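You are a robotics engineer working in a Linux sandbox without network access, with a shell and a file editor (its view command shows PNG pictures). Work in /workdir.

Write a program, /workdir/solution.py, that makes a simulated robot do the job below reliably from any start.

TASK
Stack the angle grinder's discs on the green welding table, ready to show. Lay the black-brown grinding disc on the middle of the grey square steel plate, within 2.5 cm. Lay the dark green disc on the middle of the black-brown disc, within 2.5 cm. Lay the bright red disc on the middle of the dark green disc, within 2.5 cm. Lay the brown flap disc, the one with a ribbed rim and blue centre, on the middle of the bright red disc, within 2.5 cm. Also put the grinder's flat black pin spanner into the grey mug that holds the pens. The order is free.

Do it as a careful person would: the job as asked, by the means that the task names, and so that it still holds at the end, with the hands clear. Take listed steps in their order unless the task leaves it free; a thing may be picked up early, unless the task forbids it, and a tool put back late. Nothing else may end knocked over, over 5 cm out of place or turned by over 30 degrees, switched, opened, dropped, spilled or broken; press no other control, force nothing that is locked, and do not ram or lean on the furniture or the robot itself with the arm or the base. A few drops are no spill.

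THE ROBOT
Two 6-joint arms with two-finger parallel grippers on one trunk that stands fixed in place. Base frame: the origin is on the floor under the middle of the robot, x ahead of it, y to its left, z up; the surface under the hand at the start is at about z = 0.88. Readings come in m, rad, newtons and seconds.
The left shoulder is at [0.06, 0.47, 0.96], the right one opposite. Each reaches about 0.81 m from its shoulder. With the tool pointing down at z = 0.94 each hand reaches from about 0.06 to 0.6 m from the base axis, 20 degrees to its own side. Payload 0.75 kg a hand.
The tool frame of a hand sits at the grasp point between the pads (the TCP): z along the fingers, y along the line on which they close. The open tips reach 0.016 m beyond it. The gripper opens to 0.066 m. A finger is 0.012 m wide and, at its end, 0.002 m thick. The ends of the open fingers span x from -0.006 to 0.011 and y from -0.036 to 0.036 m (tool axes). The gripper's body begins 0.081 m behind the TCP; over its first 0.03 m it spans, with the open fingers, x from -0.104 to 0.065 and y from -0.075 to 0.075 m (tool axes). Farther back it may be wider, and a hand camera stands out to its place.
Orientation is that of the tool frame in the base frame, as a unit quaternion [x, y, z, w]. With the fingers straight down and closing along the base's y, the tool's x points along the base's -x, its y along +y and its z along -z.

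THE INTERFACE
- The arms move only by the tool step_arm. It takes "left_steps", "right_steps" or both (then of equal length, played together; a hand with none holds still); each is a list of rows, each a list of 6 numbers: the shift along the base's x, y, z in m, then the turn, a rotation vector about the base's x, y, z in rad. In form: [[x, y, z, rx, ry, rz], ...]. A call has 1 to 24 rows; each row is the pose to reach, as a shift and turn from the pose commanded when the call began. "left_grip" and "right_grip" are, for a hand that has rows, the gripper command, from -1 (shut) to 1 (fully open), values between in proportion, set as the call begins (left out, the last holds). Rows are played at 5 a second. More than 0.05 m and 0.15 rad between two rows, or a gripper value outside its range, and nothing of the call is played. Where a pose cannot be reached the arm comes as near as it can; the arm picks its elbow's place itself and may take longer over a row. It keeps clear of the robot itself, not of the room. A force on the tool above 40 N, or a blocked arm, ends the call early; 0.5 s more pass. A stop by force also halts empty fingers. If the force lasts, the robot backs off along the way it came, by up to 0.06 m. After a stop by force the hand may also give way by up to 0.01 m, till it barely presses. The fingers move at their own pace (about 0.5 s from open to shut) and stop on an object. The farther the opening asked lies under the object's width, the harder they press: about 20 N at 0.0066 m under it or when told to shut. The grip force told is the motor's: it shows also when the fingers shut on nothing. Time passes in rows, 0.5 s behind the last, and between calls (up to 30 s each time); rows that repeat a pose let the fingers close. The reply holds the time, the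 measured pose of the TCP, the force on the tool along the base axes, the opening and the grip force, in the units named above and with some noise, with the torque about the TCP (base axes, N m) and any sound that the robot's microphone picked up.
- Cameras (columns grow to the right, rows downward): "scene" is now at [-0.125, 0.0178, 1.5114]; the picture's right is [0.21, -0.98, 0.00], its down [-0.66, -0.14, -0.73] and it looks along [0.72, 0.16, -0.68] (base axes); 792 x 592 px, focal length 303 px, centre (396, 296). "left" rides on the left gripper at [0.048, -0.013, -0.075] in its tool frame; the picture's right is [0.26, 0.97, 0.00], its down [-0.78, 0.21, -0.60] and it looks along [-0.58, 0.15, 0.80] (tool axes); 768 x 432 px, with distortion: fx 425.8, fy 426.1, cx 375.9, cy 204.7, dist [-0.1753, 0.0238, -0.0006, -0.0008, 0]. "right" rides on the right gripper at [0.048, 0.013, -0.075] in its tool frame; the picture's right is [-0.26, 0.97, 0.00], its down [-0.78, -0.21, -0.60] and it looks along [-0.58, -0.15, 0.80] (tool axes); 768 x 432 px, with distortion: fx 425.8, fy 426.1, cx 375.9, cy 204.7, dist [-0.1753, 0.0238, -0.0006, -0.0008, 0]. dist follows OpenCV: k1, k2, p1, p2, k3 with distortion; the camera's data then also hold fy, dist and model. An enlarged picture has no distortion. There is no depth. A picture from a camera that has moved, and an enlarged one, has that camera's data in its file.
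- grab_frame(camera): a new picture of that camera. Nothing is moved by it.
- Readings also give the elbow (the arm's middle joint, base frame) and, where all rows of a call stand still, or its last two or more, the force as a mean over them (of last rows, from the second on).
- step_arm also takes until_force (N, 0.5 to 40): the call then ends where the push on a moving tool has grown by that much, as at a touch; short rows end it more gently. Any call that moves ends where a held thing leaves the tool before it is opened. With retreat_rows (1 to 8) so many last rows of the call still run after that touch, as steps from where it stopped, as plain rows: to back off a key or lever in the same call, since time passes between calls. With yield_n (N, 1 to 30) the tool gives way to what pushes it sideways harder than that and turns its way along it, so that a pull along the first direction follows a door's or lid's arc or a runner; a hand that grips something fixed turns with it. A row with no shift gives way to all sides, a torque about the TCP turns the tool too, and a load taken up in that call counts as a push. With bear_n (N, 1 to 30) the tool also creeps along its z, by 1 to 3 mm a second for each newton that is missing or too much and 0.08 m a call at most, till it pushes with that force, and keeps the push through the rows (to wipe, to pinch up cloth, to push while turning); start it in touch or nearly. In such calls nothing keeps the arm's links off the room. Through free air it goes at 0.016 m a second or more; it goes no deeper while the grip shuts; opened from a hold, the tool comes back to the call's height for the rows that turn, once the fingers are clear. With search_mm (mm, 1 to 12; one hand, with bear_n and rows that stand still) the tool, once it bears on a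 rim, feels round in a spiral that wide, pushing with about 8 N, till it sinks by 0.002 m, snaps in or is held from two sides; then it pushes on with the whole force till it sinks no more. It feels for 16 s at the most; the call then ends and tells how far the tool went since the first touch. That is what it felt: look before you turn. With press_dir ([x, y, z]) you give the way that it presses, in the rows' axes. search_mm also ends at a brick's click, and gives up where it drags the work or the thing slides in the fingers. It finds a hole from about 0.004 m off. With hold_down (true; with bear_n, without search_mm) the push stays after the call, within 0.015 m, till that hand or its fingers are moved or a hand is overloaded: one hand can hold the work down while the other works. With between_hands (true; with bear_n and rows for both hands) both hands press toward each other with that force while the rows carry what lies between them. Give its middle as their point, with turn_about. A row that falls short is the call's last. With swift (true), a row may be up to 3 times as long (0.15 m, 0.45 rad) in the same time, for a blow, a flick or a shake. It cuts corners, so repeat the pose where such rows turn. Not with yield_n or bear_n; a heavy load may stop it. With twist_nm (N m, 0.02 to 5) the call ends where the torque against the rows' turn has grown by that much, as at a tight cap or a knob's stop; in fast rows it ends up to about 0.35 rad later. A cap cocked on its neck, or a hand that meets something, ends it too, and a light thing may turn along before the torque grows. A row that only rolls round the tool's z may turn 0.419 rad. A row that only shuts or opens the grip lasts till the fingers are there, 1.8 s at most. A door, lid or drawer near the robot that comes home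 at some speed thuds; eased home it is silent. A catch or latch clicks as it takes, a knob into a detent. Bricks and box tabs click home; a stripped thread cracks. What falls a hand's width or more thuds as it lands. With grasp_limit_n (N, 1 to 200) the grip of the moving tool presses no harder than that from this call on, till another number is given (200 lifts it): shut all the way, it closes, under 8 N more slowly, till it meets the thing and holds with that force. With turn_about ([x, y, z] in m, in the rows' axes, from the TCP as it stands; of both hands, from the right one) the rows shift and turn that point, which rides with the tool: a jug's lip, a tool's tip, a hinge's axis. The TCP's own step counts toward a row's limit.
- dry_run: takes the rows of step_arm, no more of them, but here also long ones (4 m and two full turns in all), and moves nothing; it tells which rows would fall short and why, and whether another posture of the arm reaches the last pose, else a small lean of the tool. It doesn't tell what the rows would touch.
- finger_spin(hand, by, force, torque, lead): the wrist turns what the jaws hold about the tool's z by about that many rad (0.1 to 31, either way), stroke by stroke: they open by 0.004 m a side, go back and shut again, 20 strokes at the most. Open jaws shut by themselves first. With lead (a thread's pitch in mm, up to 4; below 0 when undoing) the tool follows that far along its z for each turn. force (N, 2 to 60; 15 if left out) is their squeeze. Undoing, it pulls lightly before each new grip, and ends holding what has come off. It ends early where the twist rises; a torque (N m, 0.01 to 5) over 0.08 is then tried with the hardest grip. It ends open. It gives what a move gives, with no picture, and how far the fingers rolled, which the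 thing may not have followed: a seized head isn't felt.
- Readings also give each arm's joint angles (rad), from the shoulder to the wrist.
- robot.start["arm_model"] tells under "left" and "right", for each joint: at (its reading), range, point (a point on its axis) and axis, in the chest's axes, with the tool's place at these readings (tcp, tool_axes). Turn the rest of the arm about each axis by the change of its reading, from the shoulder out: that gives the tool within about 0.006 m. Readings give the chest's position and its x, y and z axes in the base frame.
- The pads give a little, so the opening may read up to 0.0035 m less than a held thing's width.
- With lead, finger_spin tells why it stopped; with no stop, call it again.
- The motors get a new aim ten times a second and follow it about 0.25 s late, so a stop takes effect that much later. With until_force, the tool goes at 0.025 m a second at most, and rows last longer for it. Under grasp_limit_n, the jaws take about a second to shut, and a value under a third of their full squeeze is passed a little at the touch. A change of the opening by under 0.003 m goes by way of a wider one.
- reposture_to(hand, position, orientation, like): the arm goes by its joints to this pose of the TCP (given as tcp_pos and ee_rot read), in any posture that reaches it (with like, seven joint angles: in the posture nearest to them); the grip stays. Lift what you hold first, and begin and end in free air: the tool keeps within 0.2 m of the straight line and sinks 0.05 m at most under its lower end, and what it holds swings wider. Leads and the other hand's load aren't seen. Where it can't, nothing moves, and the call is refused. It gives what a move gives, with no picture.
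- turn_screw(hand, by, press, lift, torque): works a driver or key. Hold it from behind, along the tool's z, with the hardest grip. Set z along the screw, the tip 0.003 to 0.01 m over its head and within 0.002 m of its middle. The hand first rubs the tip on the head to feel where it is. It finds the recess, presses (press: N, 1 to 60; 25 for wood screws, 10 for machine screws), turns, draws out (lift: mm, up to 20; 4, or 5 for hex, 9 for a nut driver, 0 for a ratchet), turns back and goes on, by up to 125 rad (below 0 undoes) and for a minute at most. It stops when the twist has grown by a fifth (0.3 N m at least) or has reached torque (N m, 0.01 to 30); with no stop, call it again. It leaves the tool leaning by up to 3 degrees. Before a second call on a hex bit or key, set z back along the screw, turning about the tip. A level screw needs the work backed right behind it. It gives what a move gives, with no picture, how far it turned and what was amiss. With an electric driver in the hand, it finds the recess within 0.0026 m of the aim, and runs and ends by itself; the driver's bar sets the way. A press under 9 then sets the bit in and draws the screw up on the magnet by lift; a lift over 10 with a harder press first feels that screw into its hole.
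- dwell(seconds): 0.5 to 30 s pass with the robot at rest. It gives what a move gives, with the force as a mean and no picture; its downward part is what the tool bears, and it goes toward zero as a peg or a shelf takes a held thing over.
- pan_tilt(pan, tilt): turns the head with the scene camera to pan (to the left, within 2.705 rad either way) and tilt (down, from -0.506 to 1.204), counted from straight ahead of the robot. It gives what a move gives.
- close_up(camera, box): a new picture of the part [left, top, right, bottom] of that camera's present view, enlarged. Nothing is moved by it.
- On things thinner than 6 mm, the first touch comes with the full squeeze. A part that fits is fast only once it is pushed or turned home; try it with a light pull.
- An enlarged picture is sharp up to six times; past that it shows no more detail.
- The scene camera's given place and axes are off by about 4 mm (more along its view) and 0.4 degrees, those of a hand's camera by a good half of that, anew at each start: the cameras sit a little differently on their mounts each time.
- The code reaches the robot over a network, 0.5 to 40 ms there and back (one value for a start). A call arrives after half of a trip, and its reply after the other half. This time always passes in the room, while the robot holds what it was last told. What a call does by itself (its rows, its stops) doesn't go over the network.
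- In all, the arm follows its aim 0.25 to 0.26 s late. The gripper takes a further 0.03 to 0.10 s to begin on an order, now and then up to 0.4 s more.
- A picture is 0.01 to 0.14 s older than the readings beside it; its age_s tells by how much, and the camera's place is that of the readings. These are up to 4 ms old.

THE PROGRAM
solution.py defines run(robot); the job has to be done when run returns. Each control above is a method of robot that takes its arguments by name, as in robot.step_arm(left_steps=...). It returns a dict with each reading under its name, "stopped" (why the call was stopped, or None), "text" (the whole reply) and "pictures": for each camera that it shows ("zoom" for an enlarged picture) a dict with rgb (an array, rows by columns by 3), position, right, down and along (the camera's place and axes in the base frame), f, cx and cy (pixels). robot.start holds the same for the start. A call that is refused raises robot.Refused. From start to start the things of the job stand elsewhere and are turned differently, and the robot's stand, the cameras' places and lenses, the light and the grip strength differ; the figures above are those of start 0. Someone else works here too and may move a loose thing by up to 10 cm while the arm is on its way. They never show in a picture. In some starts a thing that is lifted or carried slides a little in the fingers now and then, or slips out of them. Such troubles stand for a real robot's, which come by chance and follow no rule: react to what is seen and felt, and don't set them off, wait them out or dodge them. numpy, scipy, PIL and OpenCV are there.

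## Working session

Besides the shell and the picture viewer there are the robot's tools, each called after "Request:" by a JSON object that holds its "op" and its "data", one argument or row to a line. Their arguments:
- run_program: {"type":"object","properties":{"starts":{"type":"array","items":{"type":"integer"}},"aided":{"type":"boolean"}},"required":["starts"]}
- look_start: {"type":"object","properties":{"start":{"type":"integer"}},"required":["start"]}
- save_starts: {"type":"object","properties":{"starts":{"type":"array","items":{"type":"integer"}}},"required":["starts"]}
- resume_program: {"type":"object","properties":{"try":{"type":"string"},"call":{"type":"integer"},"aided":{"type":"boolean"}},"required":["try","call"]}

Start 0 reads:
time_s: 0.0
left_tcp_pos: [0.2687, 0.1112, 1.1632]
left_ee_rot: [0.001, 1.0, 0.005, -0.003]
left_contact_force: [-0.4, -1.0, 1.2]
left_wrist_torque: [-0.03, 0.0, -0.02]
left_width: 0.0661
left_gripper_force: 0.0
left_joint angles: [1.044, 0.318, 0.0, 0.78, 0.0, 2.054, 1.042]
left_elbow: [0.1359, 0.34, 1.2259]
right_tcp_pos: [0.3003, -0.1883, 1.1643]
right_ee_rot: [-0.001, 1.0, -0.003, -0.003]
right_contact_force: [-0.4, -0.9, -0.6]
right_wrist_torque: [-0.01, 0.01, 0.02]
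right_width: 0.0661
right_gripper_force: 0.0
right_joint angles: [0.864, 0.117, 0.0, 1.068, 0.002, 1.965, 0.862]
right_elbow: [0.1209, -0.3989, 1.2511]
chest position: [-0.0, 0.0001, 0.96]
chest axes: [[1.0, -0.0002, 0.0], [0.0002, 1.0, 0.0], [0.0, 0.0, 1.0]]
head pan, tilt: [0.213, 0.747]
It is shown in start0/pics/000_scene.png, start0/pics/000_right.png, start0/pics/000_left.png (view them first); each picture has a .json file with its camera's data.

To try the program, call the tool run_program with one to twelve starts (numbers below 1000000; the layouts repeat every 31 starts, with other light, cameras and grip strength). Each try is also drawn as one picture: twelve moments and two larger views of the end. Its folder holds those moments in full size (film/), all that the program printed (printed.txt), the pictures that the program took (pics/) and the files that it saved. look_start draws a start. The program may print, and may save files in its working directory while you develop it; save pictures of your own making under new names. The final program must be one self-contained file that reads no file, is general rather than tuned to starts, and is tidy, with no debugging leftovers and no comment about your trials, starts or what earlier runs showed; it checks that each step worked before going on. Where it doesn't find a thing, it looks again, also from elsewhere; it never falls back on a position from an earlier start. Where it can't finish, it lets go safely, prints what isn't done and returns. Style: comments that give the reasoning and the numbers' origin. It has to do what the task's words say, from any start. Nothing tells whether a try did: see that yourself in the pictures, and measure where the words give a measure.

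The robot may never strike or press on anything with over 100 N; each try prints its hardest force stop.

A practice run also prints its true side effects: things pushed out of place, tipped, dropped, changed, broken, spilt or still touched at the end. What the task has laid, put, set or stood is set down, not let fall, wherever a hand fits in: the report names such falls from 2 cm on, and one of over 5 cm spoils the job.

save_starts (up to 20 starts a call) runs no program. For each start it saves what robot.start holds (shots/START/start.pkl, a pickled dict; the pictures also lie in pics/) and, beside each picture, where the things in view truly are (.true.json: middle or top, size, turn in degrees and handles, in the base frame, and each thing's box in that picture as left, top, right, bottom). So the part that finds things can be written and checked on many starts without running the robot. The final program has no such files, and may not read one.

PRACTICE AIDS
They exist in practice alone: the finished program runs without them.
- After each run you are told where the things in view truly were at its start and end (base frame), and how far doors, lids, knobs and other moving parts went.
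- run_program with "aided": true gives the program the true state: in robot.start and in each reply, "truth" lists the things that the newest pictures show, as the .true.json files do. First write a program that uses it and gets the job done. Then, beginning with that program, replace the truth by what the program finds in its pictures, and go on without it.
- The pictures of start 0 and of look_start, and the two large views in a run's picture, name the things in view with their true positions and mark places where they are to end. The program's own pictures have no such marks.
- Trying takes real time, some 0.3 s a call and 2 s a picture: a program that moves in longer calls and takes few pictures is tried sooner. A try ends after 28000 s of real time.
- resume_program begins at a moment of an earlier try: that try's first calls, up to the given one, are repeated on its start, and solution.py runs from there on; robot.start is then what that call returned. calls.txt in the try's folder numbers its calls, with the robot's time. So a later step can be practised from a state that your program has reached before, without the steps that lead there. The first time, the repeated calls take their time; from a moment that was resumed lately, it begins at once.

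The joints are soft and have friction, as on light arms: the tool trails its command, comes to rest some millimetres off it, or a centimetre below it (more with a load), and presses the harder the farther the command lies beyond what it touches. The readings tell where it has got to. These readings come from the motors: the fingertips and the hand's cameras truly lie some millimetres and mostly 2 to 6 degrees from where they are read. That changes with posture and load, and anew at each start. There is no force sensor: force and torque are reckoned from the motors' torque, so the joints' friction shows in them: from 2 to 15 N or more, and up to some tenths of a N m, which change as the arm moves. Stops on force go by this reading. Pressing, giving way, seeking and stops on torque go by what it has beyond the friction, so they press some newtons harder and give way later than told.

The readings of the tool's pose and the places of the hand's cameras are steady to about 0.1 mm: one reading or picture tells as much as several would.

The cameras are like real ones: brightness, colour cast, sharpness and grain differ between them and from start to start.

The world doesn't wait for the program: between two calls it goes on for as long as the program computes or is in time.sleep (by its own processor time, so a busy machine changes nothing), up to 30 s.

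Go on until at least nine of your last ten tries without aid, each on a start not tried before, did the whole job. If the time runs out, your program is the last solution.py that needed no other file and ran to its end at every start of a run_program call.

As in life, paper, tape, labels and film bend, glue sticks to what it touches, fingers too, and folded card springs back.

```bash
cd /workdir; ls -laR . | head -50; cat start0/pics/*.json; nproc; free -g; python3 -c "import cv2, scipy, numpy; print(cv2.__version__, scipy.__version__, numpy.__version__)"; python3 --version; pip list 2>/dev/null
```

```text
.:
total 16
drwxr-xr-x  4 agent agent 4096 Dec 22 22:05 .
drwxr-xr-x 22 root  root  4096 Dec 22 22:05 ..
drwxr-xr-x  2 agent agent 4096 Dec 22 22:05 pics
drwxr-xr-x  3 agent agent 4096 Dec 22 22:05 start0

./pics:
total 8
drwxr-xr-x 2 agent agent 4096 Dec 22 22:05 .
drwxr-xr-x 4 agent agent 4096 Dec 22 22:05 ..

./start0:
total 12
drwxr-xr-x 3 agent agent 4096 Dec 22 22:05 .
drwxr-xr-x 4 agent agent 4096 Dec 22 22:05 ..
drwxr-xr-x 2 agent agent 4096 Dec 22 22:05 pics

./start0/pics:
total 1536
drwxr-xr-x 2 agent agent   4096 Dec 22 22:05 .
drwxr-xr-x 3 agent agent   4096 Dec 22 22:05 ..
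-rw-r--r-- 1 agent agent    275 Jan  1  1970 000_left.json
-rw-r--r-- 1 agent agent 473895 Jan  1  1970 000_left.png
-rw-r--r-- 1 agent agent    280 Jan  1  1970 000_right.json
-rw-r--r-- 1 agent agent 399383 Jan  1  1970 000_right.png
-rw-r--r-- 1 agent agent    198 Jan  1  1970 000_scene.json
-rw-r--r-- 1 agent agent 675189 Jan  1  1970 000_scene.png
{"position": [0.221, 0.0969, 1.2387], "right": [-0.2537, 0.9672, 0.0119], "down": [0.7792, 0.197, 0.595], "along": [0.5732, 0.1602, -0.8036], "f": 425.8, "cx": 375.9, "cy": 204.7, "fy": 426.1, "dist": [-0.1753, 0.0238, -0.0006, -0.0008, 0], "model": "radial", "age_s": 0.032}{"position": [0.253, -0.1753, 1.2398], "right": [0.2541, 0.9672, -0.0057], "down": [0.7793, -0.2012, 0.5935], "along": [0.5728, -0.1553, -0.8048], "f": 425.8, "cx": 375.9, "cy": 204.7, "fy": 426.1, "dist": [-0.1753, 0.0238, -0.0006, -0.0008, 0], "model": "radial", "age_s": 0.025}{"position": [-0.125, 0.0178, 1.5114], "right": [0.2114, -0.9774, 0.0], "down": [-0.6639, -0.1436, -0.7339], "along": [0.7173, 0.1551, -0.6792], "f": 303.2, "cx": 396.0, "cy": 296.0, "age_s": 0.031}2
               total        used        free      shared  buff/cache   available
Mem:               3           0           3           0           0           3
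Swap:              0           0           0
4.12.0 1.16.1 2.3.5
Python 3.13.15
```

View /workdir/start0/pics/000_scene.png

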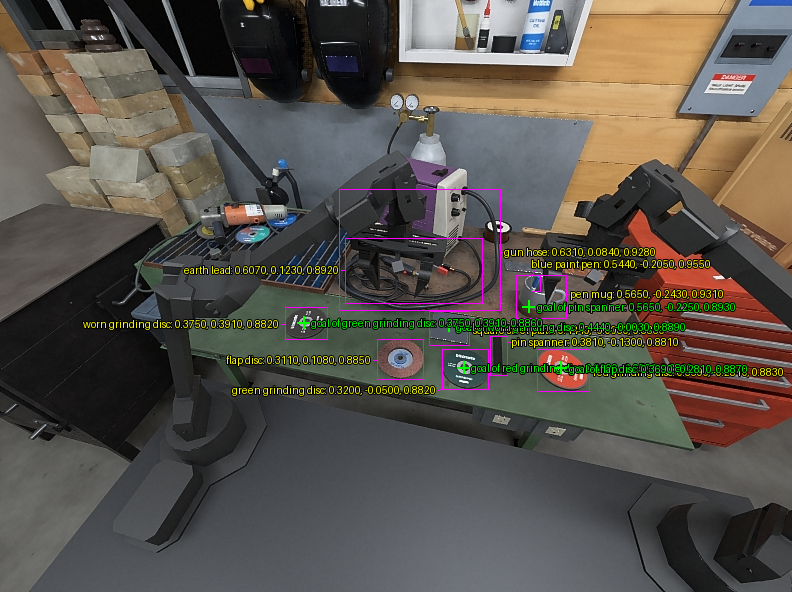

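View /workdir/start0/pics/000_right.png

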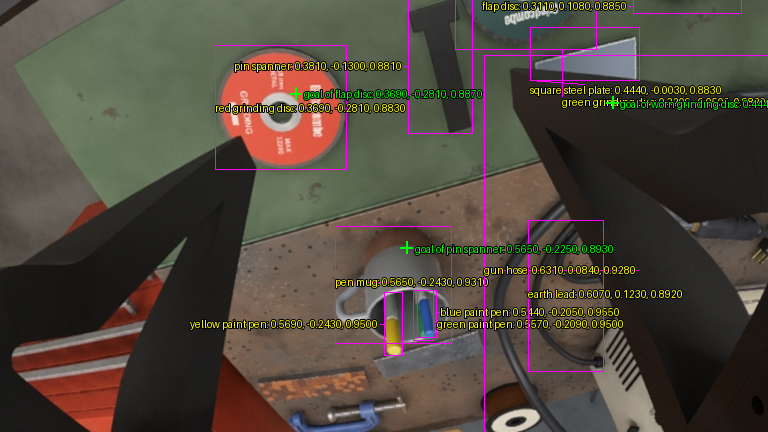

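View /workdir/start0/pics/000_left.png

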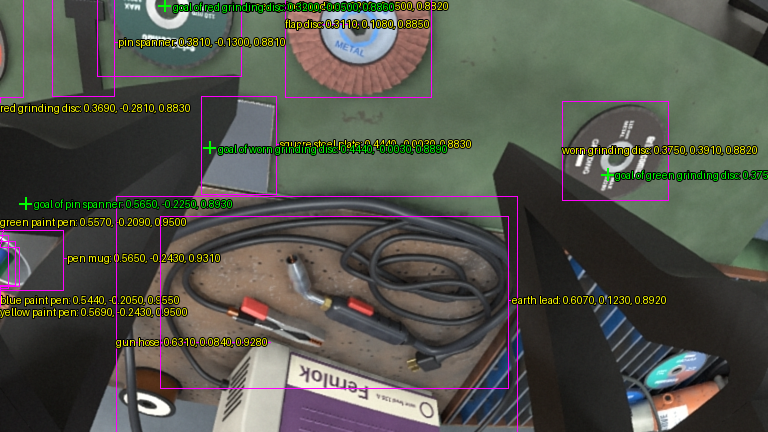

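Request:
{"op": "save_starts", "data": {
  "starts": [0,1,2,3,4,5,6,7,8,9,10,11,12,13,14,15,16,17,18,19]
}}

```text
shots/0: start.pkl, pics/000_scene.true.json, pics/000_right.true.json, pics/000_left.true.json
shots/1: start.pkl, pics/000_scene.true.json, pics/000_right.true.json, pics/000_left.true.json
shots/2: start.pkl, pics/000_scene.true.json, pics/000_right.true.json, pics/000_left.true.json
shots/3: start.pkl, pics/000_scene.true.json, pics/000_right.true.json, pics/000_left.true.json
shots/4: start.pkl, pics/000_scene.true.json, pics/000_right.true.json, pics/000_left.true.json
shots/5: start.pkl, pics/000_scene.true.json, pics/000_right.true.json, pics/000_left.true.json
shots/6: start.pkl, pics/000_scene.true.json, pics/000_right.true.json, pics/000_left.true.json
shots/7: start.pkl, pics/000_scene.true.json, pics/000_right.true.json, pics/000_left.true.json
shots/8: start.pkl, pics/000_scene.true.json, pics/000_right.true.json, pics/000_left.true.json
shots/9: start.pkl, pics/000_scene.true.json, pics/000_right.true.json, pics/000_left.true.json
shots/10: start.pkl, pics/000_scene.true.json, pics/000_right.true.json, pics/000_left.true.json
shots/11: start.pkl, pics/000_scene.true.json, pics/000_right.true.json, pics/000_left.true.json
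shots/12: start.pkl, pics/000_scene.true.json, pics/000_right.true.json, pics/000_left.true.json
shots/13: start.pkl, pics/000_scene.true.json, pics/000_right.true.json, pics/000_left.true.json
shots/14: start.pkl, pics/000_scene.true.json, pics/000_right.true.json, pics/000_left.true.json
shots/15: start.pkl, pics/000_scene.true.json, pics/000_right.true.json, pics/000_left.true.json
shots/16: start.pkl, pics/000_scene.true.json, pics/000_right.true.json, pics/000_left.true.json
shots/17: start.pkl, pics/000_scene.true.json, pics/000_right.true.json, pics/000_left.true.json
shots/18: start.pkl, pics/000_scene.true.json, pics/000_right.true.json, pics/000_left.true.json
shots/19: start.pkl, pics/000_scene.true.json, pics/000_right.true.json, pics/000_left.true.json
```

```bash
cd /workdir; ls shots/0 shots/0/pics; python3 -m json.tool --compact shots/0/pics/000_scene.true.json; python3 -c "
import pickle
d=pickle.load(open('shots/0/start.pkl','rb'))
for k,v in d.items():
    if k=='pictures':
        for c,p in v.items(): print(c,{a:(b.shape if a=='rgb' else b) for a,b in p.items()})
    else: print(k,':',v)
"
```

```text
shots/0:
pics
start.pkl

shots/0/pics:
000_left.json
000_left.png
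000_left.true.json
000_right.json
000_right.png
000_right.true.json
000_scene.json
000_scene.png
000_scene.true.json
{"time_s":0.0,"things":[{"name":"worn grinding disc","centre":[0.375,0.391,0.882],"size":[0.115,0.115,0.005],"yaw":13.0,"tilt":0,"foot_top_z":[0.88,0.885],"box":[285,307,327,339]},{"name":"square steel plate","centre":[0.444,-0.003,0.883],"size":[0.1,0.1,0.006],"yaw":-90.0,"tilt":0,"foot_top_z":[0.88,0.886],"box":[429,311,469,345]},{"name":"green grinding disc","centre":[0.32,-0.05,0.882],"size":[0.11,0.11,0.005],"yaw":-90.0,"tilt":0,"foot_top_z":[0.88,0.885],"box":[442,349,488,389]},{"name":"red grinding disc","centre":[0.369,-0.281,0.883],"size":[0.115,0.115,0.006],"yaw":-18.0,"tilt":0,"foot_top_z":[0.88,0.886],"box":[537,349,589,391]},{"name":"flap disc","centre":[0.311,0.108,0.885],"size":[0.115,0.115,0.011],"yaw":80.0,"tilt":0,"foot_top_z":[0.88,0.891],"box":[377,339,423,379]},{"name":"pin spanner","centre":[0.381,-0.13,0.881],"size":[0.04,0.003,0.118],"yaw":-90.0,"tilt":90,"foot_top_z":[0.88,0.883],"box":[490,336,507,375]},{"name":"pen mug","centre":[0.565,-0.243,0.931],"size":[0.117,0.08,0.092],"yaw":-90.0,"tilt":0,"foot_top_z":[0.885,0.977],"box":[516,275,566,318]},{"name":"blue paint pen","centre":[0.544,-0.205,0.955],"size":[0.009,0.009,0.13],"yaw":-85.0,"tilt":0,"foot_top_z":[0.89,1.02],"box":[531,275,540,291]},{"name":"green paint pen","centre":[0.557,-0.209,0.95],"size":[0.013,0.013,0.12],"yaw":-85.0,"tilt":0,"foot_top_z":[0.89,1.01]},{"name":"yellow paint pen","centre":[0.569,-0.243,0.95],"size":[0.013,0.013,0.12],"yaw":-85.0,"tilt":0,"foot_top_z":[0.89,1.01]},{"name":"gun hose","centre":[0.631,0.084,0.928],"corners":[[0.847,0.007,1.095],[0.597,0.357,0.904],[0.498,0.279,0.9],[0.669,-0.126,0.894]],"top_z":1.095,"box":[339,189,500,310]},{"name":"earth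 lead","centre":[0.607,0.123,0.892],"corners":[[0.843,-0.003,0.92],[0.619,0.344,0.89],[0.512,0.257,0.89],[0.659,-0.073,0.89]],"top_z":0.92,"box":[345,238,482,303]}]}
stopped : None
text : time_s: 0.0
left_tcp_pos: [0.2687, 0.1112, 1.1632]
left_ee_rot: [0.001, 1.0, 0.005, -0.003]
left_contact_force: [-0.4, -1.0, 1.2]
left_wrist_torque: [-0.03, 0.0, -0.02]
left_width: 0.0661
left_gripper_force: 0.0
left_joint angles: [1.044, 0.318, 0.0, 0.78, 0.0, 2.054, 1.042]
left_elbow: [0.1359, 0.34, 1.2259]
right_tcp_pos: [0.3003, -0.1883, 1.1643]
right_ee_rot: [-0.001, 1.0, -0.003, -0.003]
right_contact_force: [-0.4, -0.9, -0.6]
right_wrist_torque: [-0.01, 0.01, 0.02]
right_width: 0.0661
right_gripper_force: 0.0
right_joint angles: [0.864, 0.117, 0.0, 1.068, 0.002, 1.965, 0.862]
right_elbow: [0.1209, -0.3989, 1.2511]
chest position: [-0.0, 0.0001, 0.96]
chest axes: [[1.0, -0.0002, 0.0], [0.0002, 1.0, 0.0], [0.0, 0.0, 1.0]]
head pan, tilt: [0.213, 0.747]
time_s : 0.0
left_tcp_pos : [0.2687, 0.1112, 1.1632]
left_ee_rot : [0.001, 1.0, 0.005, -0.003]
left_contact_force : [-0.4, -1.0, 1.2]
left_wrist_torque : [-0.03, 0.0, -0.02]
left_width : 0.0661
left_gripper_force : 0.0
left_joint angles : [1.044, 0.318, 0.0, 0.78, 0.0, 2.054, 1.042]
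left_elbow : [0.1359, 0.34, 1.2259]
right_tcp_pos : [0.3003, -0.1883, 1.1643]
right_ee_rot : [-0.001, 1.0, -0.003, -0.003]
right_contact_force : [-0.4, -0.9, -0.6]
right_wrist_torque : [-0.01, 0.01, 0.02]
right_width : 0.0661
right_gripper_force : 0.0
right_joint angles : [0.864, 0.117, 0.0, 1.068, 0.002, 1.965, 0.862]
right_elbow : [0.1209, -0.3989, 1.2511]
chest position : [-0.0, 0.0001, 0.96]
chest axes : [[1.0, -0.0002, 0.0], [0.0002, 1.0, 0.0], [0.0, 0.0, 1.0]]
head pan, tilt : [0.213, 0.747]
scene {'position': array([-0.125 ,  0.0178,  1.5114]), 'right': array([ 0.2114, -0.9774,  0.    ]), 'down': array([-0.6639, -0.1436, -0.7339]), 'along': array([ 0.7173,  0.1551, -0.6792]), 'f': 303.2, 'cx': 396.0, 'cy': 296.0, 'age_s': 0.031, 'rgb': (592, 792, 3)}
right {'position': array([ 0.253 , -0.1753,  1.2398]), 'right': array([ 0.2541,  0.9672, -0.0057]), 'down': array([ 0.7793, -0.2012,  0.5935]), 'along': array([ 0.5728, -0.1553, -0.8048]), 'f': 425.8, 'cx': 375.9, 'cy': 204.7, 'fy': 426.1, 'dist': array([-0.1753,  0.0238, -0.0006, -0.0008,  0.    ]), 'model': 'radial', 'age_s': 0.025, 'rgb': (432, 768, 3)}
left {'position': array([0.221 , 0.0969, 1.2387]), 'right': array([-0.2537,  0.9672,  0.0119]), 'down': array([0.7792, 0.197 , 0.595 ]), 'along': array([ 0.5732,  0.1602, -0.8036]), 'f': 425.8, 'cx': 375.9, 'cy': 204.7, 'fy': 426.1, 'dist': array([-0.1753,  0.0238, -0.0006, -0.0008,  0.    ]), 'model': 'radial', 'age_s': 0.032, 'rgb': (432, 768, 3)}
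arm_model : {'left': {'at': [1.04423, 0.31817, 0.0, 0.78016, 0.00017, 2.05495, 1.04144], 'range': [[-3.05433, 3.05433], [-1.81514, 1.22173], [0.0, 0.0], [0.03491, 3.10669], [-3.05433, 3.05433], [-1.8326, 2.19911], [-3.05433, 3.05433]], 'point': [[0.06, 0.47, -0.048], [0.06, 0.47, 0.0], [0.06, 0.47, 0.0], [0.1356, 0.34, 0.2663], [0.2251, 0.186, 0.3573], [0.2698, 0.109, 0.4029], [0.2692, 0.1101, 0.2981]], 'axis': [[0.0, 0.0, -1.0], [0.8646, 0.5025, 0.0], [0.0, 0.0, 0.0], [0.8646, 0.5025, 0.0], [-0.4474, 0.7698, -0.4551], [0.8646, 0.5024, -0.0002], [0.0061, -0.01, 0.9999]], 'slides': [False, False, False, False, False, False, False], 'tcp': [0.2687, 0.111, 0.2031], 'tool_axes': [[-1.0, 0.0021, 0.0053], [0.0022, 0.9999, 0.01], [-0.0053, 0.01, -0.9999]]}, 'right': {'at': [0.86341, 0.11676, 0.0, 1.06779, 0.00157, 1.96524, 0.86132], 'range': [[-3.05433, 3.05433], [-1.81514, 1.22173], [0.0, 0.0], [0.03491, 3.10669], [-3.05433, 3.05433], [-1.8326, 2.19911], [-3.05433, 3.05433]], 'point': [[0.06, -0.47, -0.0481], [0.06, -0.47, 0.0], [0.06, -0.47, 0.0], [0.1211, -0.3985, 0.291], [0.2416, -0.2577, 0.3664], [0.3018, -0.1873, 0.404], [0.3011, -0.1878, 0.2993]], 'axis': [[0.0, 0.0, 1.0], [-0.76, 0.6499, 0.0], [0.0, 0.0, 0.0], [-0.76, 0.6499, 0.0], [0.602, 0.704, 0.3767], [-0.7604, 0.6494, 0.0015], [-0.0064, -0.0053, -1.0]], 'slides': [False, False, False, False, False, False, False], 'tcp': [0.3005, -0.1883, 0.2043], 'tool_axes': [[-1.0, -0.0018, 0.0056], [-0.0018, 1.0, -0.0053], [-0.0056, -0.0053, -1.0]]}}
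```

View /workdir/shots/0/pics/000_scene.png

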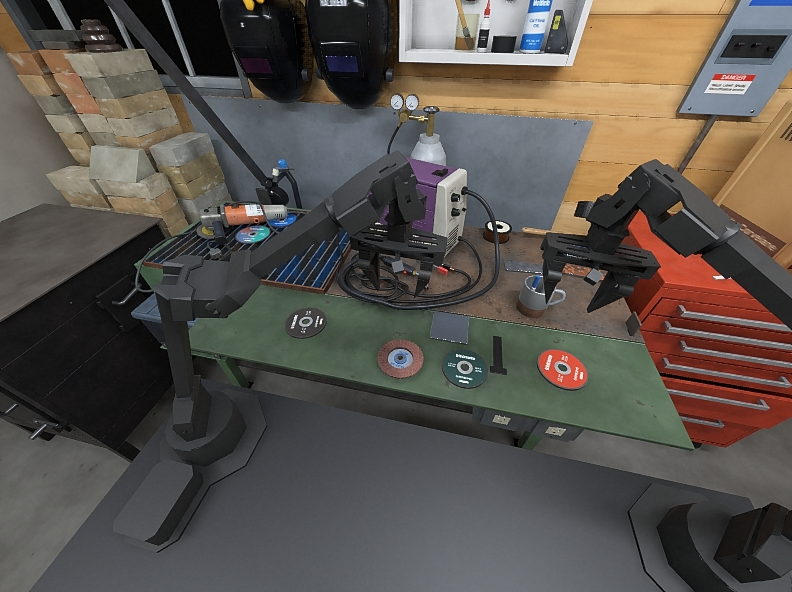

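```bash
cd /workdir; cat > /tmp/lay.py <<'E'
import json,pickle,glob
for s in range(20):
    T={}
    for c in ['left','right','scene']:
        for t in json.load(open(f'shots/{s}/pics/000_{c}.true.json'))['things']: T[t['name']]=t
    d=pickle.load(open(f'shots/{s}/start.pkl','rb'))
    o=f'{s:2d} '
    for n in ['square steel plate','worn grinding disc','green grinding disc','red grinding disc','flap disc','pin spanner','pen mug']:
        t=T.get(n)
        o+= (f"{n[:4]} {t['centre'][0]:.3f},{t['centre'][1]:+.3f}"+(f"({t['yaw']:+4.0f})" if n[:3] in('squ','pin','pen') else '')+' ') if t else n[:4]+' ---- '
    print(o)
    print('     ',d['left_tcp_pos'],d['right_tcp_pos'],d['head pan, tilt'],d['chest position'], T['square steel plate']['foot_top_z'], [ (T[k]['centre'][:2]) for k in T if 'paint' in k], round(d['pictures']['scene']['f'],1), d['pictures']['left']['f'])
    print('     ',[k for k in T if not any(w in k for w in ['disc','plate','pen','spanner','hose','lead'])], {k[:4]:T[k]['size'] for k in T if 'size' in T[k]} if s<3 else '')
E
python3 /tmp/lay.py
python3 -c "
from PIL import Image
W=Image.new('RGB',(1600,1200))
for i in range(12):
    im=Image.open(f'shots/{i+1}/pics/000_scene.png').crop((150,170,683,470))
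    W.paste(im,((i%3)*533,(i//3)*300))
W.save('/tmp/m.png')
"
```

```text
 0 squa 0.444,-0.003( -90) worn 0.375,+0.391 gree 0.320,-0.050 red  0.369,-0.281 flap 0.311,+0.108 pin  0.381,-0.130( -90) pen  0.565,-0.243( -90) 
      [0.2687, 0.1112, 1.1632] [0.3003, -0.1883, 1.1643] [0.213, 0.747] [-0.0, 0.0001, 0.96] [0.88, 0.886] [[0.544, -0.205], [0.557, -0.209], [0.569, -0.243]] 303.2 425.8
      [] {'worn': [0.115, 0.115, 0.005], 'squa': [0.1, 0.1, 0.006], 'gree': [0.013, 0.013, 0.12], 'red ': [0.115, 0.115, 0.006], 'flap': [0.115, 0.115, 0.011], 'pin ': [0.04, 0.003, 0.118], 'pen ': [0.117, 0.08, 0.092], 'blue': [0.009, 0.009, 0.13], 'yell': [0.013, 0.013, 0.12]}
 1 squa 0.430,-0.008( -90) worn 0.301,+0.348 gree 0.276,-0.018 red  0.433,-0.274 flap 0.309,+0.148 pin  0.381,-0.130( -90) pen  0.565,-0.243( -90) 
      [0.2759, 0.0911, 1.1633] [0.2617, -0.1251, 1.1636] [0.178, 0.831] [-0.0001, -0.0002, 0.96] [0.88, 0.886] [[0.544, -0.205], [0.557, -0.209], [0.569, -0.243]] 367.7 425.8
      [] {'worn': [0.115, 0.115, 0.005], 'squa': [0.1, 0.1, 0.006], 'gree': [0.013, 0.013, 0.12], 'red ': [0.115, 0.115, 0.006], 'flap': [0.115, 0.115, 0.011], 'pin ': [0.04, 0.003, 0.118], 'pen ': [0.117, 0.08, 0.092], 'blue': [0.009, 0.009, 0.13], 'yell': [0.013, 0.013, 0.12]}
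 2 squa 0.420,+0.003( +71) worn 0.363,+0.399 gree 0.278,-0.042 red  0.356,-0.348 flap 0.385,+0.179 pin  0.381,-0.130( -90) pen  0.565,-0.243( -90) 
      [0.2651, 0.119, 1.1636] [0.3072, -0.1765, 1.164] [0.007, 0.958] [0.0001, -0.0001, 0.9599] [0.88, 0.886] [[0.544, -0.205], [0.557, -0.209], [0.569, -0.242]] 317.5 425.8
      [] {'worn': [0.115, 0.115, 0.005], 'squa': [0.1, 0.1, 0.006], 'gree': [0.013, 0.013, 0.12], 'red ': [0.115, 0.115, 0.006], 'flap': [0.115, 0.115, 0.011], 'pin ': [0.04, 0.003, 0.118], 'pen ': [0.117, 0.08, 0.092], 'blue': [0.009, 0.009, 0.13], 'yell': [0.013, 0.013, 0.12]}
 3 squa 0.441,-0.067( +86) worn 0.281,+0.335 gree 0.284,-0.082 red  0.417,-0.381 flap 0.363,+0.095 pin  0.381,-0.180( -90) pen  0.565,-0.293( -90) 
      [0.3003, 0.47, 1.1599] [0.2985, -0.1906, 1.1639] [0.072, 0.827] [0.0, 0.0, 0.96] [0.88, 0.886] [[0.544, -0.255], [0.557, -0.259], [0.569, -0.292]] 355.3 425.8
      [] 
 4 squa 0.430,-0.007( -90) worn 0.324,+0.327 gree 0.320,-0.050 red  0.398,-0.383 flap 0.333,+0.130 pin  0.381,-0.130( -90) pen  0.565,-0.243( -90) 
      [0.3004, 0.4696, 1.1594] [0.3009, -0.1877, 1.1636] [-0.052, 0.663] [-0.0, -0.0001, 0.96] [0.88, 0.886] [[0.544, -0.205], [0.557, -0.209], [0.569, -0.242]] 308.8 425.8
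      ['welder cord'] 
 5 squa 0.430,-0.008( -90) worn 0.364,+0.307 gree 0.297,+0.009 red  0.308,-0.425 flap 0.322,+0.159 pin  0.381,-0.130( -90) pen  0.565,-0.243( -90) 
      [0.3006, 0.4702, 1.16] [0.265, -0.1197, 1.1631] [-0.082, 0.805] [0.0001, -0.0001, 0.96] [0.88, 0.886] [[0.544, -0.205], [0.557, -0.209], [0.569, -0.243]] 357.8 425.8
      ['welder cord'] 
 6 squa 0.433,+0.046( +95) worn 0.353,+0.359 gree 0.289,-0.001 red  0.386,-0.410 flap 0.350,+0.222 pin  0.381,-0.130( -90) pen  0.565,-0.243( -90) 
      [0.2714, 0.103, 1.1632] [0.2579, -0.1331, 1.1635] [-0.054, 0.766] [0.0001, 0.0, 0.9599] [0.88, 0.886] [[0.544, -0.205], [0.557, -0.209], [0.569, -0.243]] 372.6 425.8
      [] 
 7 squa 0.434,+0.011( +69) worn 0.347,+0.296 gree 0.283,+0.001 red  0.345,-0.408 flap 0.378,+0.149 pin  0.381,-0.130( -90) pen  0.565,-0.243( -90) 
      [0.3003, 0.4703, 1.1596] [0.2603, -0.1284, 1.1631] [-0.148, 0.81] [0.0001, 0.0001, 0.9601] [0.88, 0.886] [[0.544, -0.205], [0.557, -0.209], [0.569, -0.243]] 355.7 425.8
      ['welder cord'] 
 8 squa 0.430,-0.008( -90) worn 0.342,+0.364 gree 0.281,-0.001 red  0.415,-0.305 flap 0.284,+0.137 pin  0.381,-0.130( -90) pen  0.565,-0.243( -90) 
      [0.2763, 0.0904, 1.1633] [0.2559, -0.1363, 1.1641] [0.103, 0.773] [0.0, 0.0, 0.9599] [0.88, 0.886] [[0.544, -0.205], [0.557, -0.209], [0.569, -0.243]] 301.7 425.8
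      [] 
 9 squa 0.400,+0.041( +89) worn 0.320,+0.276 gree 0.320,-0.100 red  0.368,-0.294 flap 0.273,+0.029 pin  0.381,-0.180( -90) pen  0.565,-0.293( -90) 
      [0.2785, 0.0845, 1.1633] [0.28, -0.2174, 1.1642] [-0.014, 0.904] [-0.0, -0.0, 0.9601] [0.88, 0.886] [[0.544, -0.255], [0.557, -0.259], [0.569, -0.293]] 371.6 425.8
      ['gun trigger'] 
10 squa 0.480,+0.043( -90) worn 0.345,+0.372 gree 0.348,+0.014 red  0.381,-0.384 flap 0.356,+0.175 pin  0.431,-0.080( -90) pen  0.615,-0.193( -90) 
      [0.2743, 0.0972, 1.163] [0.2583, -0.1325, 1.1637] [0.044, 0.902] [0.0001, 0.0002, 0.96] [0.88, 0.886] [[0.594, -0.155], [0.607, -0.159], [0.619, -0.192]] 310.7 425.8
      [] 
11 squa 0.430,-0.107( -90) worn 0.328,+0.249 gree 0.320,-0.150 red  0.420,-0.330 flap 0.394,+0.044 pin  0.381,-0.230( -90) pen  0.565,-0.343( -90) 
      [0.3002, 0.4701, 1.1597] [0.2699, -0.2288, 1.1647] [-0.007, 0.674] [0.0001, -0.0001, 0.96] [0.88, 0.886] [[0.544, -0.305], [0.557, -0.309], [0.569, -0.342]] 399.2 425.8
      ['grinder plug'] 
12 squa 0.479,+0.076(+175) worn 0.345,+0.315 gree 0.352,+0.024 red  0.434,-0.334 flap 0.342,+0.173 pin  0.431,-0.080( -90) pen  0.615,-0.193( -90) 
      [0.2772, 0.0853, 1.1636] [0.2576, -0.1326, 1.1632] [0.014, 0.906] [-0.0001, -0.0, 0.9601] [0.88, 0.886] [[0.594, -0.155], [0.607, -0.159], [0.619, -0.192]] 358.8 425.8
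      [] 
13 squa 0.472,-0.033(  -4) worn 0.454,+0.342 gree 0.329,-0.036 red  0.344,-0.376 flap 0.426,+0.130 pin  0.431,-0.180( -90) pen  0.615,-0.293( -90) 
      [0.3004, 0.4701, 1.1615] [0.2864, -0.209, 1.1648] [0.0, 0.874] [-0.0001, 0.0001, 0.96] [0.88, 0.886] [[0.594, -0.255], [0.607, -0.259], [0.619, -0.293]] 341.7 425.8
      [] 
14 squa 0.480,-0.007( -90) worn 0.358,+0.325 gree 0.327,-0.038 red  0.461,-0.343 flap 0.417,+0.149 pin  0.431,-0.130( -90) pen  0.615,-0.243( -90) 
      [0.2773, 0.087, 1.1632] [0.3027, -0.1838, 1.1646] [0.171, 0.995] [0.0001, 0.0001, 0.96] [0.88, 0.886] [[0.594, -0.205], [0.607, -0.209], [0.619, -0.242]] 298.1 425.8
      [] 
15 squa 0.410,-0.025( -92) worn 0.389,+0.334 gree 0.281,-0.043 red  0.438,-0.228 flap 0.379,+0.140 pin  0.381,-0.130( -90) pen  0.565,-0.243( -90) 
      [0.3003, 0.4701, 1.1596] [0.3015, -0.1861, 1.1642] [0.038, 0.873] [0.0001, -0.0001, 0.9598] [0.88, 0.886] [[0.544, -0.205], [0.557, -0.209], [0.569, -0.243]] 357.7 425.8
      ['welder cord'] 
16 squa 0.489,+0.011(-170) worn 0.338,+0.425 gree 0.349,+0.064 red  0.453,-0.304 flap 0.438,+0.237 pin  0.431,-0.080( -90) pen  0.615,-0.193( -90) 
      [0.266, 0.1169, 1.1632] [0.2662, -0.1135, 1.1633] [0.211, 0.698] [-0.0, -0.0, 0.9602] [0.88, 0.886] [[0.594, -0.155], [0.607, -0.159], [0.619, -0.192]] 300.5 425.8
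      [] 
17 squa 0.441,-0.019(-176) worn 0.386,+0.356 gree 0.281,-0.044 red  0.377,-0.393 flap 0.372,+0.190 pin  0.381,-0.130( -90) pen  0.565,-0.243( -90) 
      [0.2781, 0.0847, 1.1628] [0.258, -0.1326, 1.1636] [-0.068, 0.881] [0.0001, 0.0001, 0.9601] [0.88, 0.886] [[0.544, -0.205], [0.557, -0.209], [0.569, -0.243]] 358.0 425.8
      [] 
18 squa 0.430,-0.008( -90) worn 0.316,+0.335 gree 0.289,+0.003 red  0.386,-0.373 flap 0.298,+0.153 pin  0.381,-0.130( -90) pen  0.565,-0.243( -90) 
      [0.2679, 0.1127, 1.1637] [0.2964, -0.1945, 1.1642] [-0.04, 0.782] [0.0001, 0.0001, 0.9602] [0.88, 0.886] [[0.544, -0.205], [0.557, -0.209], [0.569, -0.243]] 389.5 425.8
      [] 
19 squa 0.430,-0.007( -90) worn 0.294,+0.288 gree 0.298,-0.026 red  0.363,-0.267 flap 0.359,+0.118 pin  0.381,-0.130( -90) pen  0.565,-0.243( -90) 
      [0.3005, 0.4699, 1.1611] [0.2537, -0.1408, 1.1639] [0.105, 0.749] [0.0, 0.0, 0.96] [0.88, 0.886] [[0.544, -0.205], [0.557, -0.209], [0.569, -0.242]] 332.7 425.8
      ['welder cord'] 
```

View /tmp/m.png

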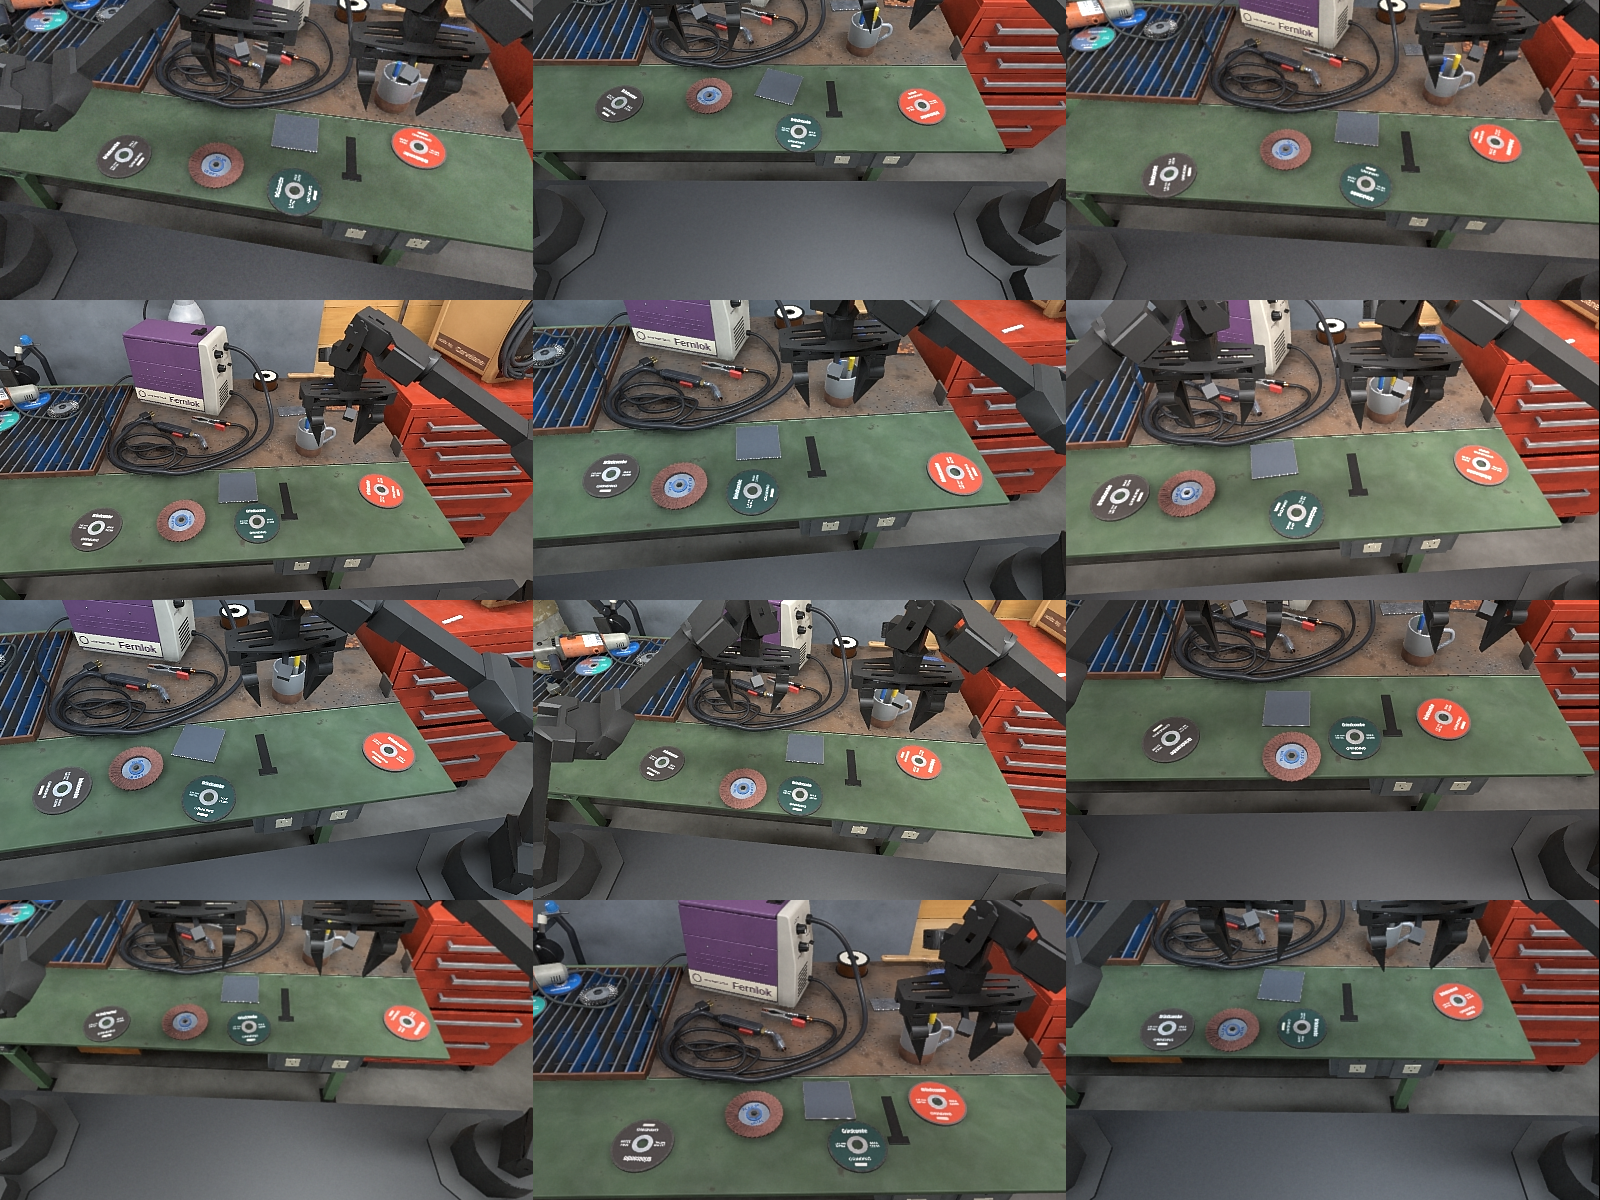

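```bash
cd /workdir; cat > solution.py <<'E'
import numpy as np, pickle, time
from scipy.spatial.transform import Rotation as Rot
LOG=[]
def proj(p,X):
    d=np.asarray(X)-p['position']
    return np.array([p['cx']+p['f']*(d@p['right'])/(d@p['along']),p['cy']+p['f']*(d@p['down'])/(d@p['along'])])
def run(robot):
    st={'r':robot.start}
    T={t['name']:t for t in robot.start['truth']} if isinstance(robot.start['truth'],list) else None
    print(type(robot.start['truth']), dir(robot))
    def log(tag,r):
        LOG.append((tag,r)); return r
    def move(h,p,R,grip=None,v=0.03,**k):
        r=st['r']; d=np.array(p)-r[h+'_tcp_pos']; w=(R*Rot.from_quat(r[h+'_ee_rot']).inv()).as_rotvec()
        n=int(max(1,np.ceil(np.linalg.norm(d)/v),np.ceil(np.linalg.norm(w)/0.12)))
        rows=[list(np.r_[d,w]*(i+1)/n) for i in range(n)]
        a={h+'_steps':rows}; 
        if grip is not None: a[h+'_grip']=grip
        t=time.time()
        r=robot.step_arm(**a,**k); st['r']=r; log('move',r)
        print(h,'aim',np.round(p,4),'err',np.round(1000*(np.array(r[h+'_tcp_pos'])-p),1),np.round(np.degrees((Rot.from_quat(r[h+'_ee_rot'])*R.inv()).as_rotvec()),1),r[h+'_contact_force'],r['stopped'],list(r['pictures']),r['time_s'],round(time.time()-t,2))
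        return r
    sc=robot.start['pictures']['scene']
    for n in ['pin spanner','pen mug','flap disc','red grinding disc']:
        u=proj(sc,T[n]['centre'])
        r=log('zoom',robot.close_up(camera='scene',box=[int(u[0]-66),int(u[1]-50),int(u[0]+66),int(u[1]+50)]))
    print(r['text']); print({k:(v.shape if k=='rgb' else v) for k,v in r['pictures']['zoom'].items()})
    u=proj(sc,np.array(robot.start['right_tcp_pos'])+[0,0,0.06])
    log('zoom',robot.close_up(camera='scene',box=[int(u[0]-100),int(u[1]-75),int(u[0]+100),int(u[1]+75)]))
    D=Rot.from_quat([0,1,0,0])
    c=np.array(T['red grinding disc']['centre'])
    for z in [1.05,0.98,0.94]:
        for i in range(3):
            r=move('right',[c[0],c[1]+0.033,z],D)
        log('frame',robot.grab_frame(camera='right'))
    print(r['text'])
    r=move('right',[c[0],c[1]+0.033,z],D,grip=-1)
    r=move('right',[c[0],c[1]+0.033,z],D,grip=-1)
    print(r['text'])
    log('frame',robot.grab_frame(camera='right'))
    u=proj(sc,np.array(r['right_tcp_pos'])+[0,0,0.02])
    log('zoom',robot.close_up(camera='scene',box=[int(u[0]-66),int(u[1]-50),int(u[0]+66),int(u[1]+50)]))
    print(robot.dry_run(right_steps=[[0.1,0,0.1,0,-1.0,0],[0.5,0.3,0.1,0,-1.5,0]]))
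    pickle.dump(LOG,open('log.pkl','wb'))
E
```

```text
(no output)
```

Request:
{"op": "run_program", "data": {
  "starts": [0],
  "aided": true
}}

```text
start 0: the program ran to its end; ended at 10 s after 22 calls; force stops 0; side effects: none; picture: runs/002_start0/film.png
truly, at the start (base frame, m): worn grinding disc middle [0.375, 0.391, 0.882], turned 13.0 degrees; square steel plate middle [0.444, -0.003, 0.883], turned -90.0 degrees; green grinding disc middle [0.32, -0.05, 0.882], turned -90.0 degrees; red grinding disc middle [0.369, -0.281, 0.883], turned -18.0 degrees; flap disc middle [0.311, 0.108, 0.885], turned 80.0 degrees; pin spanner middle [0.381, -0.13, 0.881], turned -90.0 degrees; pen mug middle [0.565, -0.243, 0.931], turned -90.0 degrees; blue paint pen middle [0.544, -0.205, 0.955], turned -85.0 degrees; green paint pen middle [0.557, -0.209, 0.95], turned -85.0 degrees; yellow paint pen middle [0.569, -0.243, 0.95], turned -85.0 degrees; gun hose middle [0.631, 0.084, 0.928]; earth lead middle [0.607, 0.123, 0.892]
truly, at the end (base frame, m): worn grinding disc middle [0.375, 0.391, 0.882], turned 13.0 degrees; square steel plate middle [0.444, -0.003, 0.883], turned -90.0 degrees; green grinding disc middle [0.32, -0.05, 0.882], turned -90.0 degrees; red grinding disc middle [0.369, -0.281, 0.883], turned -18.0 degrees; flap disc middle [0.311, 0.108, 0.885], turned 80.0 degrees; pin spanner middle [0.381, -0.13, 0.881], turned -90.0 degrees; pen mug middle [0.565, -0.243, 0.931], turned -90.0 degrees; blue paint pen middle [0.544, -0.205, 0.955], turned -85.0 degrees; green paint pen middle [0.557, -0.209, 0.95], turned -85.0 degrees; yellow paint pen middle [0.569, -0.243, 0.95], turned -85.0 degrees; steel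 flat bar middle [0.762, -0.235, 0.888], turned -86.0 degrees; gun hose middle [0.631, 0.084, 0.928]; earth lead middle [0.607, 0.123, 0.892]; rusty steel bar middle [0.77, -0.412, 0.89], turned -97.0 degrees
0], [0.0, 0.0, 1.0]]
head pan, tilt: [0.213, 0.747]
{'stopped': None, 'text': 'right hand would fall short: row 2 (row 2: the arm is stretched; short by 0.221 m and 0.209 rad; no clear posture reaches the last pose from here)', 'right hand would fall short': 'row 2 (row 2: the arm is stretched; short by 0.221 m and 0.209 rad; no clear posture reaches the last pose from here)', 'truth': [{'name': 'worn grinding disc', 'centre': [0.375, 0.391, 0.882], 'size': [0.115, 0.115, 0.005], 'yaw': 13.0, 'tilt': 0, 'foot_top_z': [0.88, 0.885]}, {'name': 'square steel plate', 'centre': [0.444, -0.003, 0.883], 'size': [0.1, 0.1, 0.006], 'yaw': -90.0, 'tilt': 0, 'foot_top_z': [0.88, 0.886]}, {'name': 'green grinding disc', 'centre': [0.32, -0.05, 0.882], 'size': [0.11, 0.11, 0.005], 'yaw': -90.0, 'tilt': 0, 'foot_top_z': [0.88, 0.885]}, {'name': 'red grinding disc', 'centre': [0.369, -0.281, 0.883], 'size': [0.115, 0.115, 0.006], 'yaw': -18.0, 'tilt': 0, 'foot_top_z': [0.88, 0.886]}, {'name': 'flap disc', 'centre': [0.311, 0.108, 0.885], 'size': [0.115, 0.115, 0.011], 'yaw': 80.0, 'tilt': 0, 'foot_top_z': [0.88, 0.891]}, {'name': 'pin spanner', 'centre': [0.381, -0.13, 0.881], 'size': [0.04, 0.003, 0.118], 'yaw': -90.0, 'tilt': 90, 'foot_top_z': [0.88, 0.883]}, {'name': 'pen mug', 'centre': [0.565, -0.243, 0.931], 'size': [0.117, 0.08, 0.092], 'yaw': -90.0, 'tilt': 0, 'foot_top_z': [0.885, 0.977]}, {'name': 'blue paint pen', 'centre': [0.544, -0.205, 0.955], 'size': [0.009, 0.009, 0.13], 'yaw': -85.0, 'tilt': 0, 'foot_top_z': [0.89, 1.02]}, {'name': 'green paint pen', 'centre': [0.557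, -0.209, 0.95], 'size': [0.013, 0.013, 0.12], 'yaw': -85.0, 'tilt': 0, 'foot_top_z': [0.89, 1.01]}, {'name': 'yellow paint pen', 'centre': [0.569, -0.243, 0.95], 'size': [0.013, 0.013, 0.12], 'yaw': -85.0, 'tilt': 0, 'foot_top_z': [0.89, 1.01]}, {'name': 'steel flat bar', 'centre': [0.762, -0.235, 0.888], 'size': [0.15, 0.05, 0.006], 'yaw': -86.0, 'tilt': 0, 'foot_top_z': [0.885, 0.891]}, {'name': 'gun hose', 'centre': [0.631, 0.084, 0.928], 'corners': [[0.847, 0.007, 1.095], [0.597, 0.357, 0.904], [0.498, 0.279, 0.9], [0.669, -0.126, 0.894]], 'top_z': 1.095}, {'name': 'earth lead', 'centre': [0.607, 0.123, 0.892], 'corners': [[0.843, -0.003, 0.92], [0.619, 0.344, 0.89], [0.512, 0.257, 0.89], [0.659, -0.073, 0.89]], 'top_z': 0.92}, {'name': 'rusty steel bar', 'centre': [0.77, -0.412, 0.89], 'size': [0.16, 0.05, 0.01], 'yaw': -97.0, 'tilt': 0, 'foot_top_z': [0.885, 0.895]}], 'pictures': {}}
```

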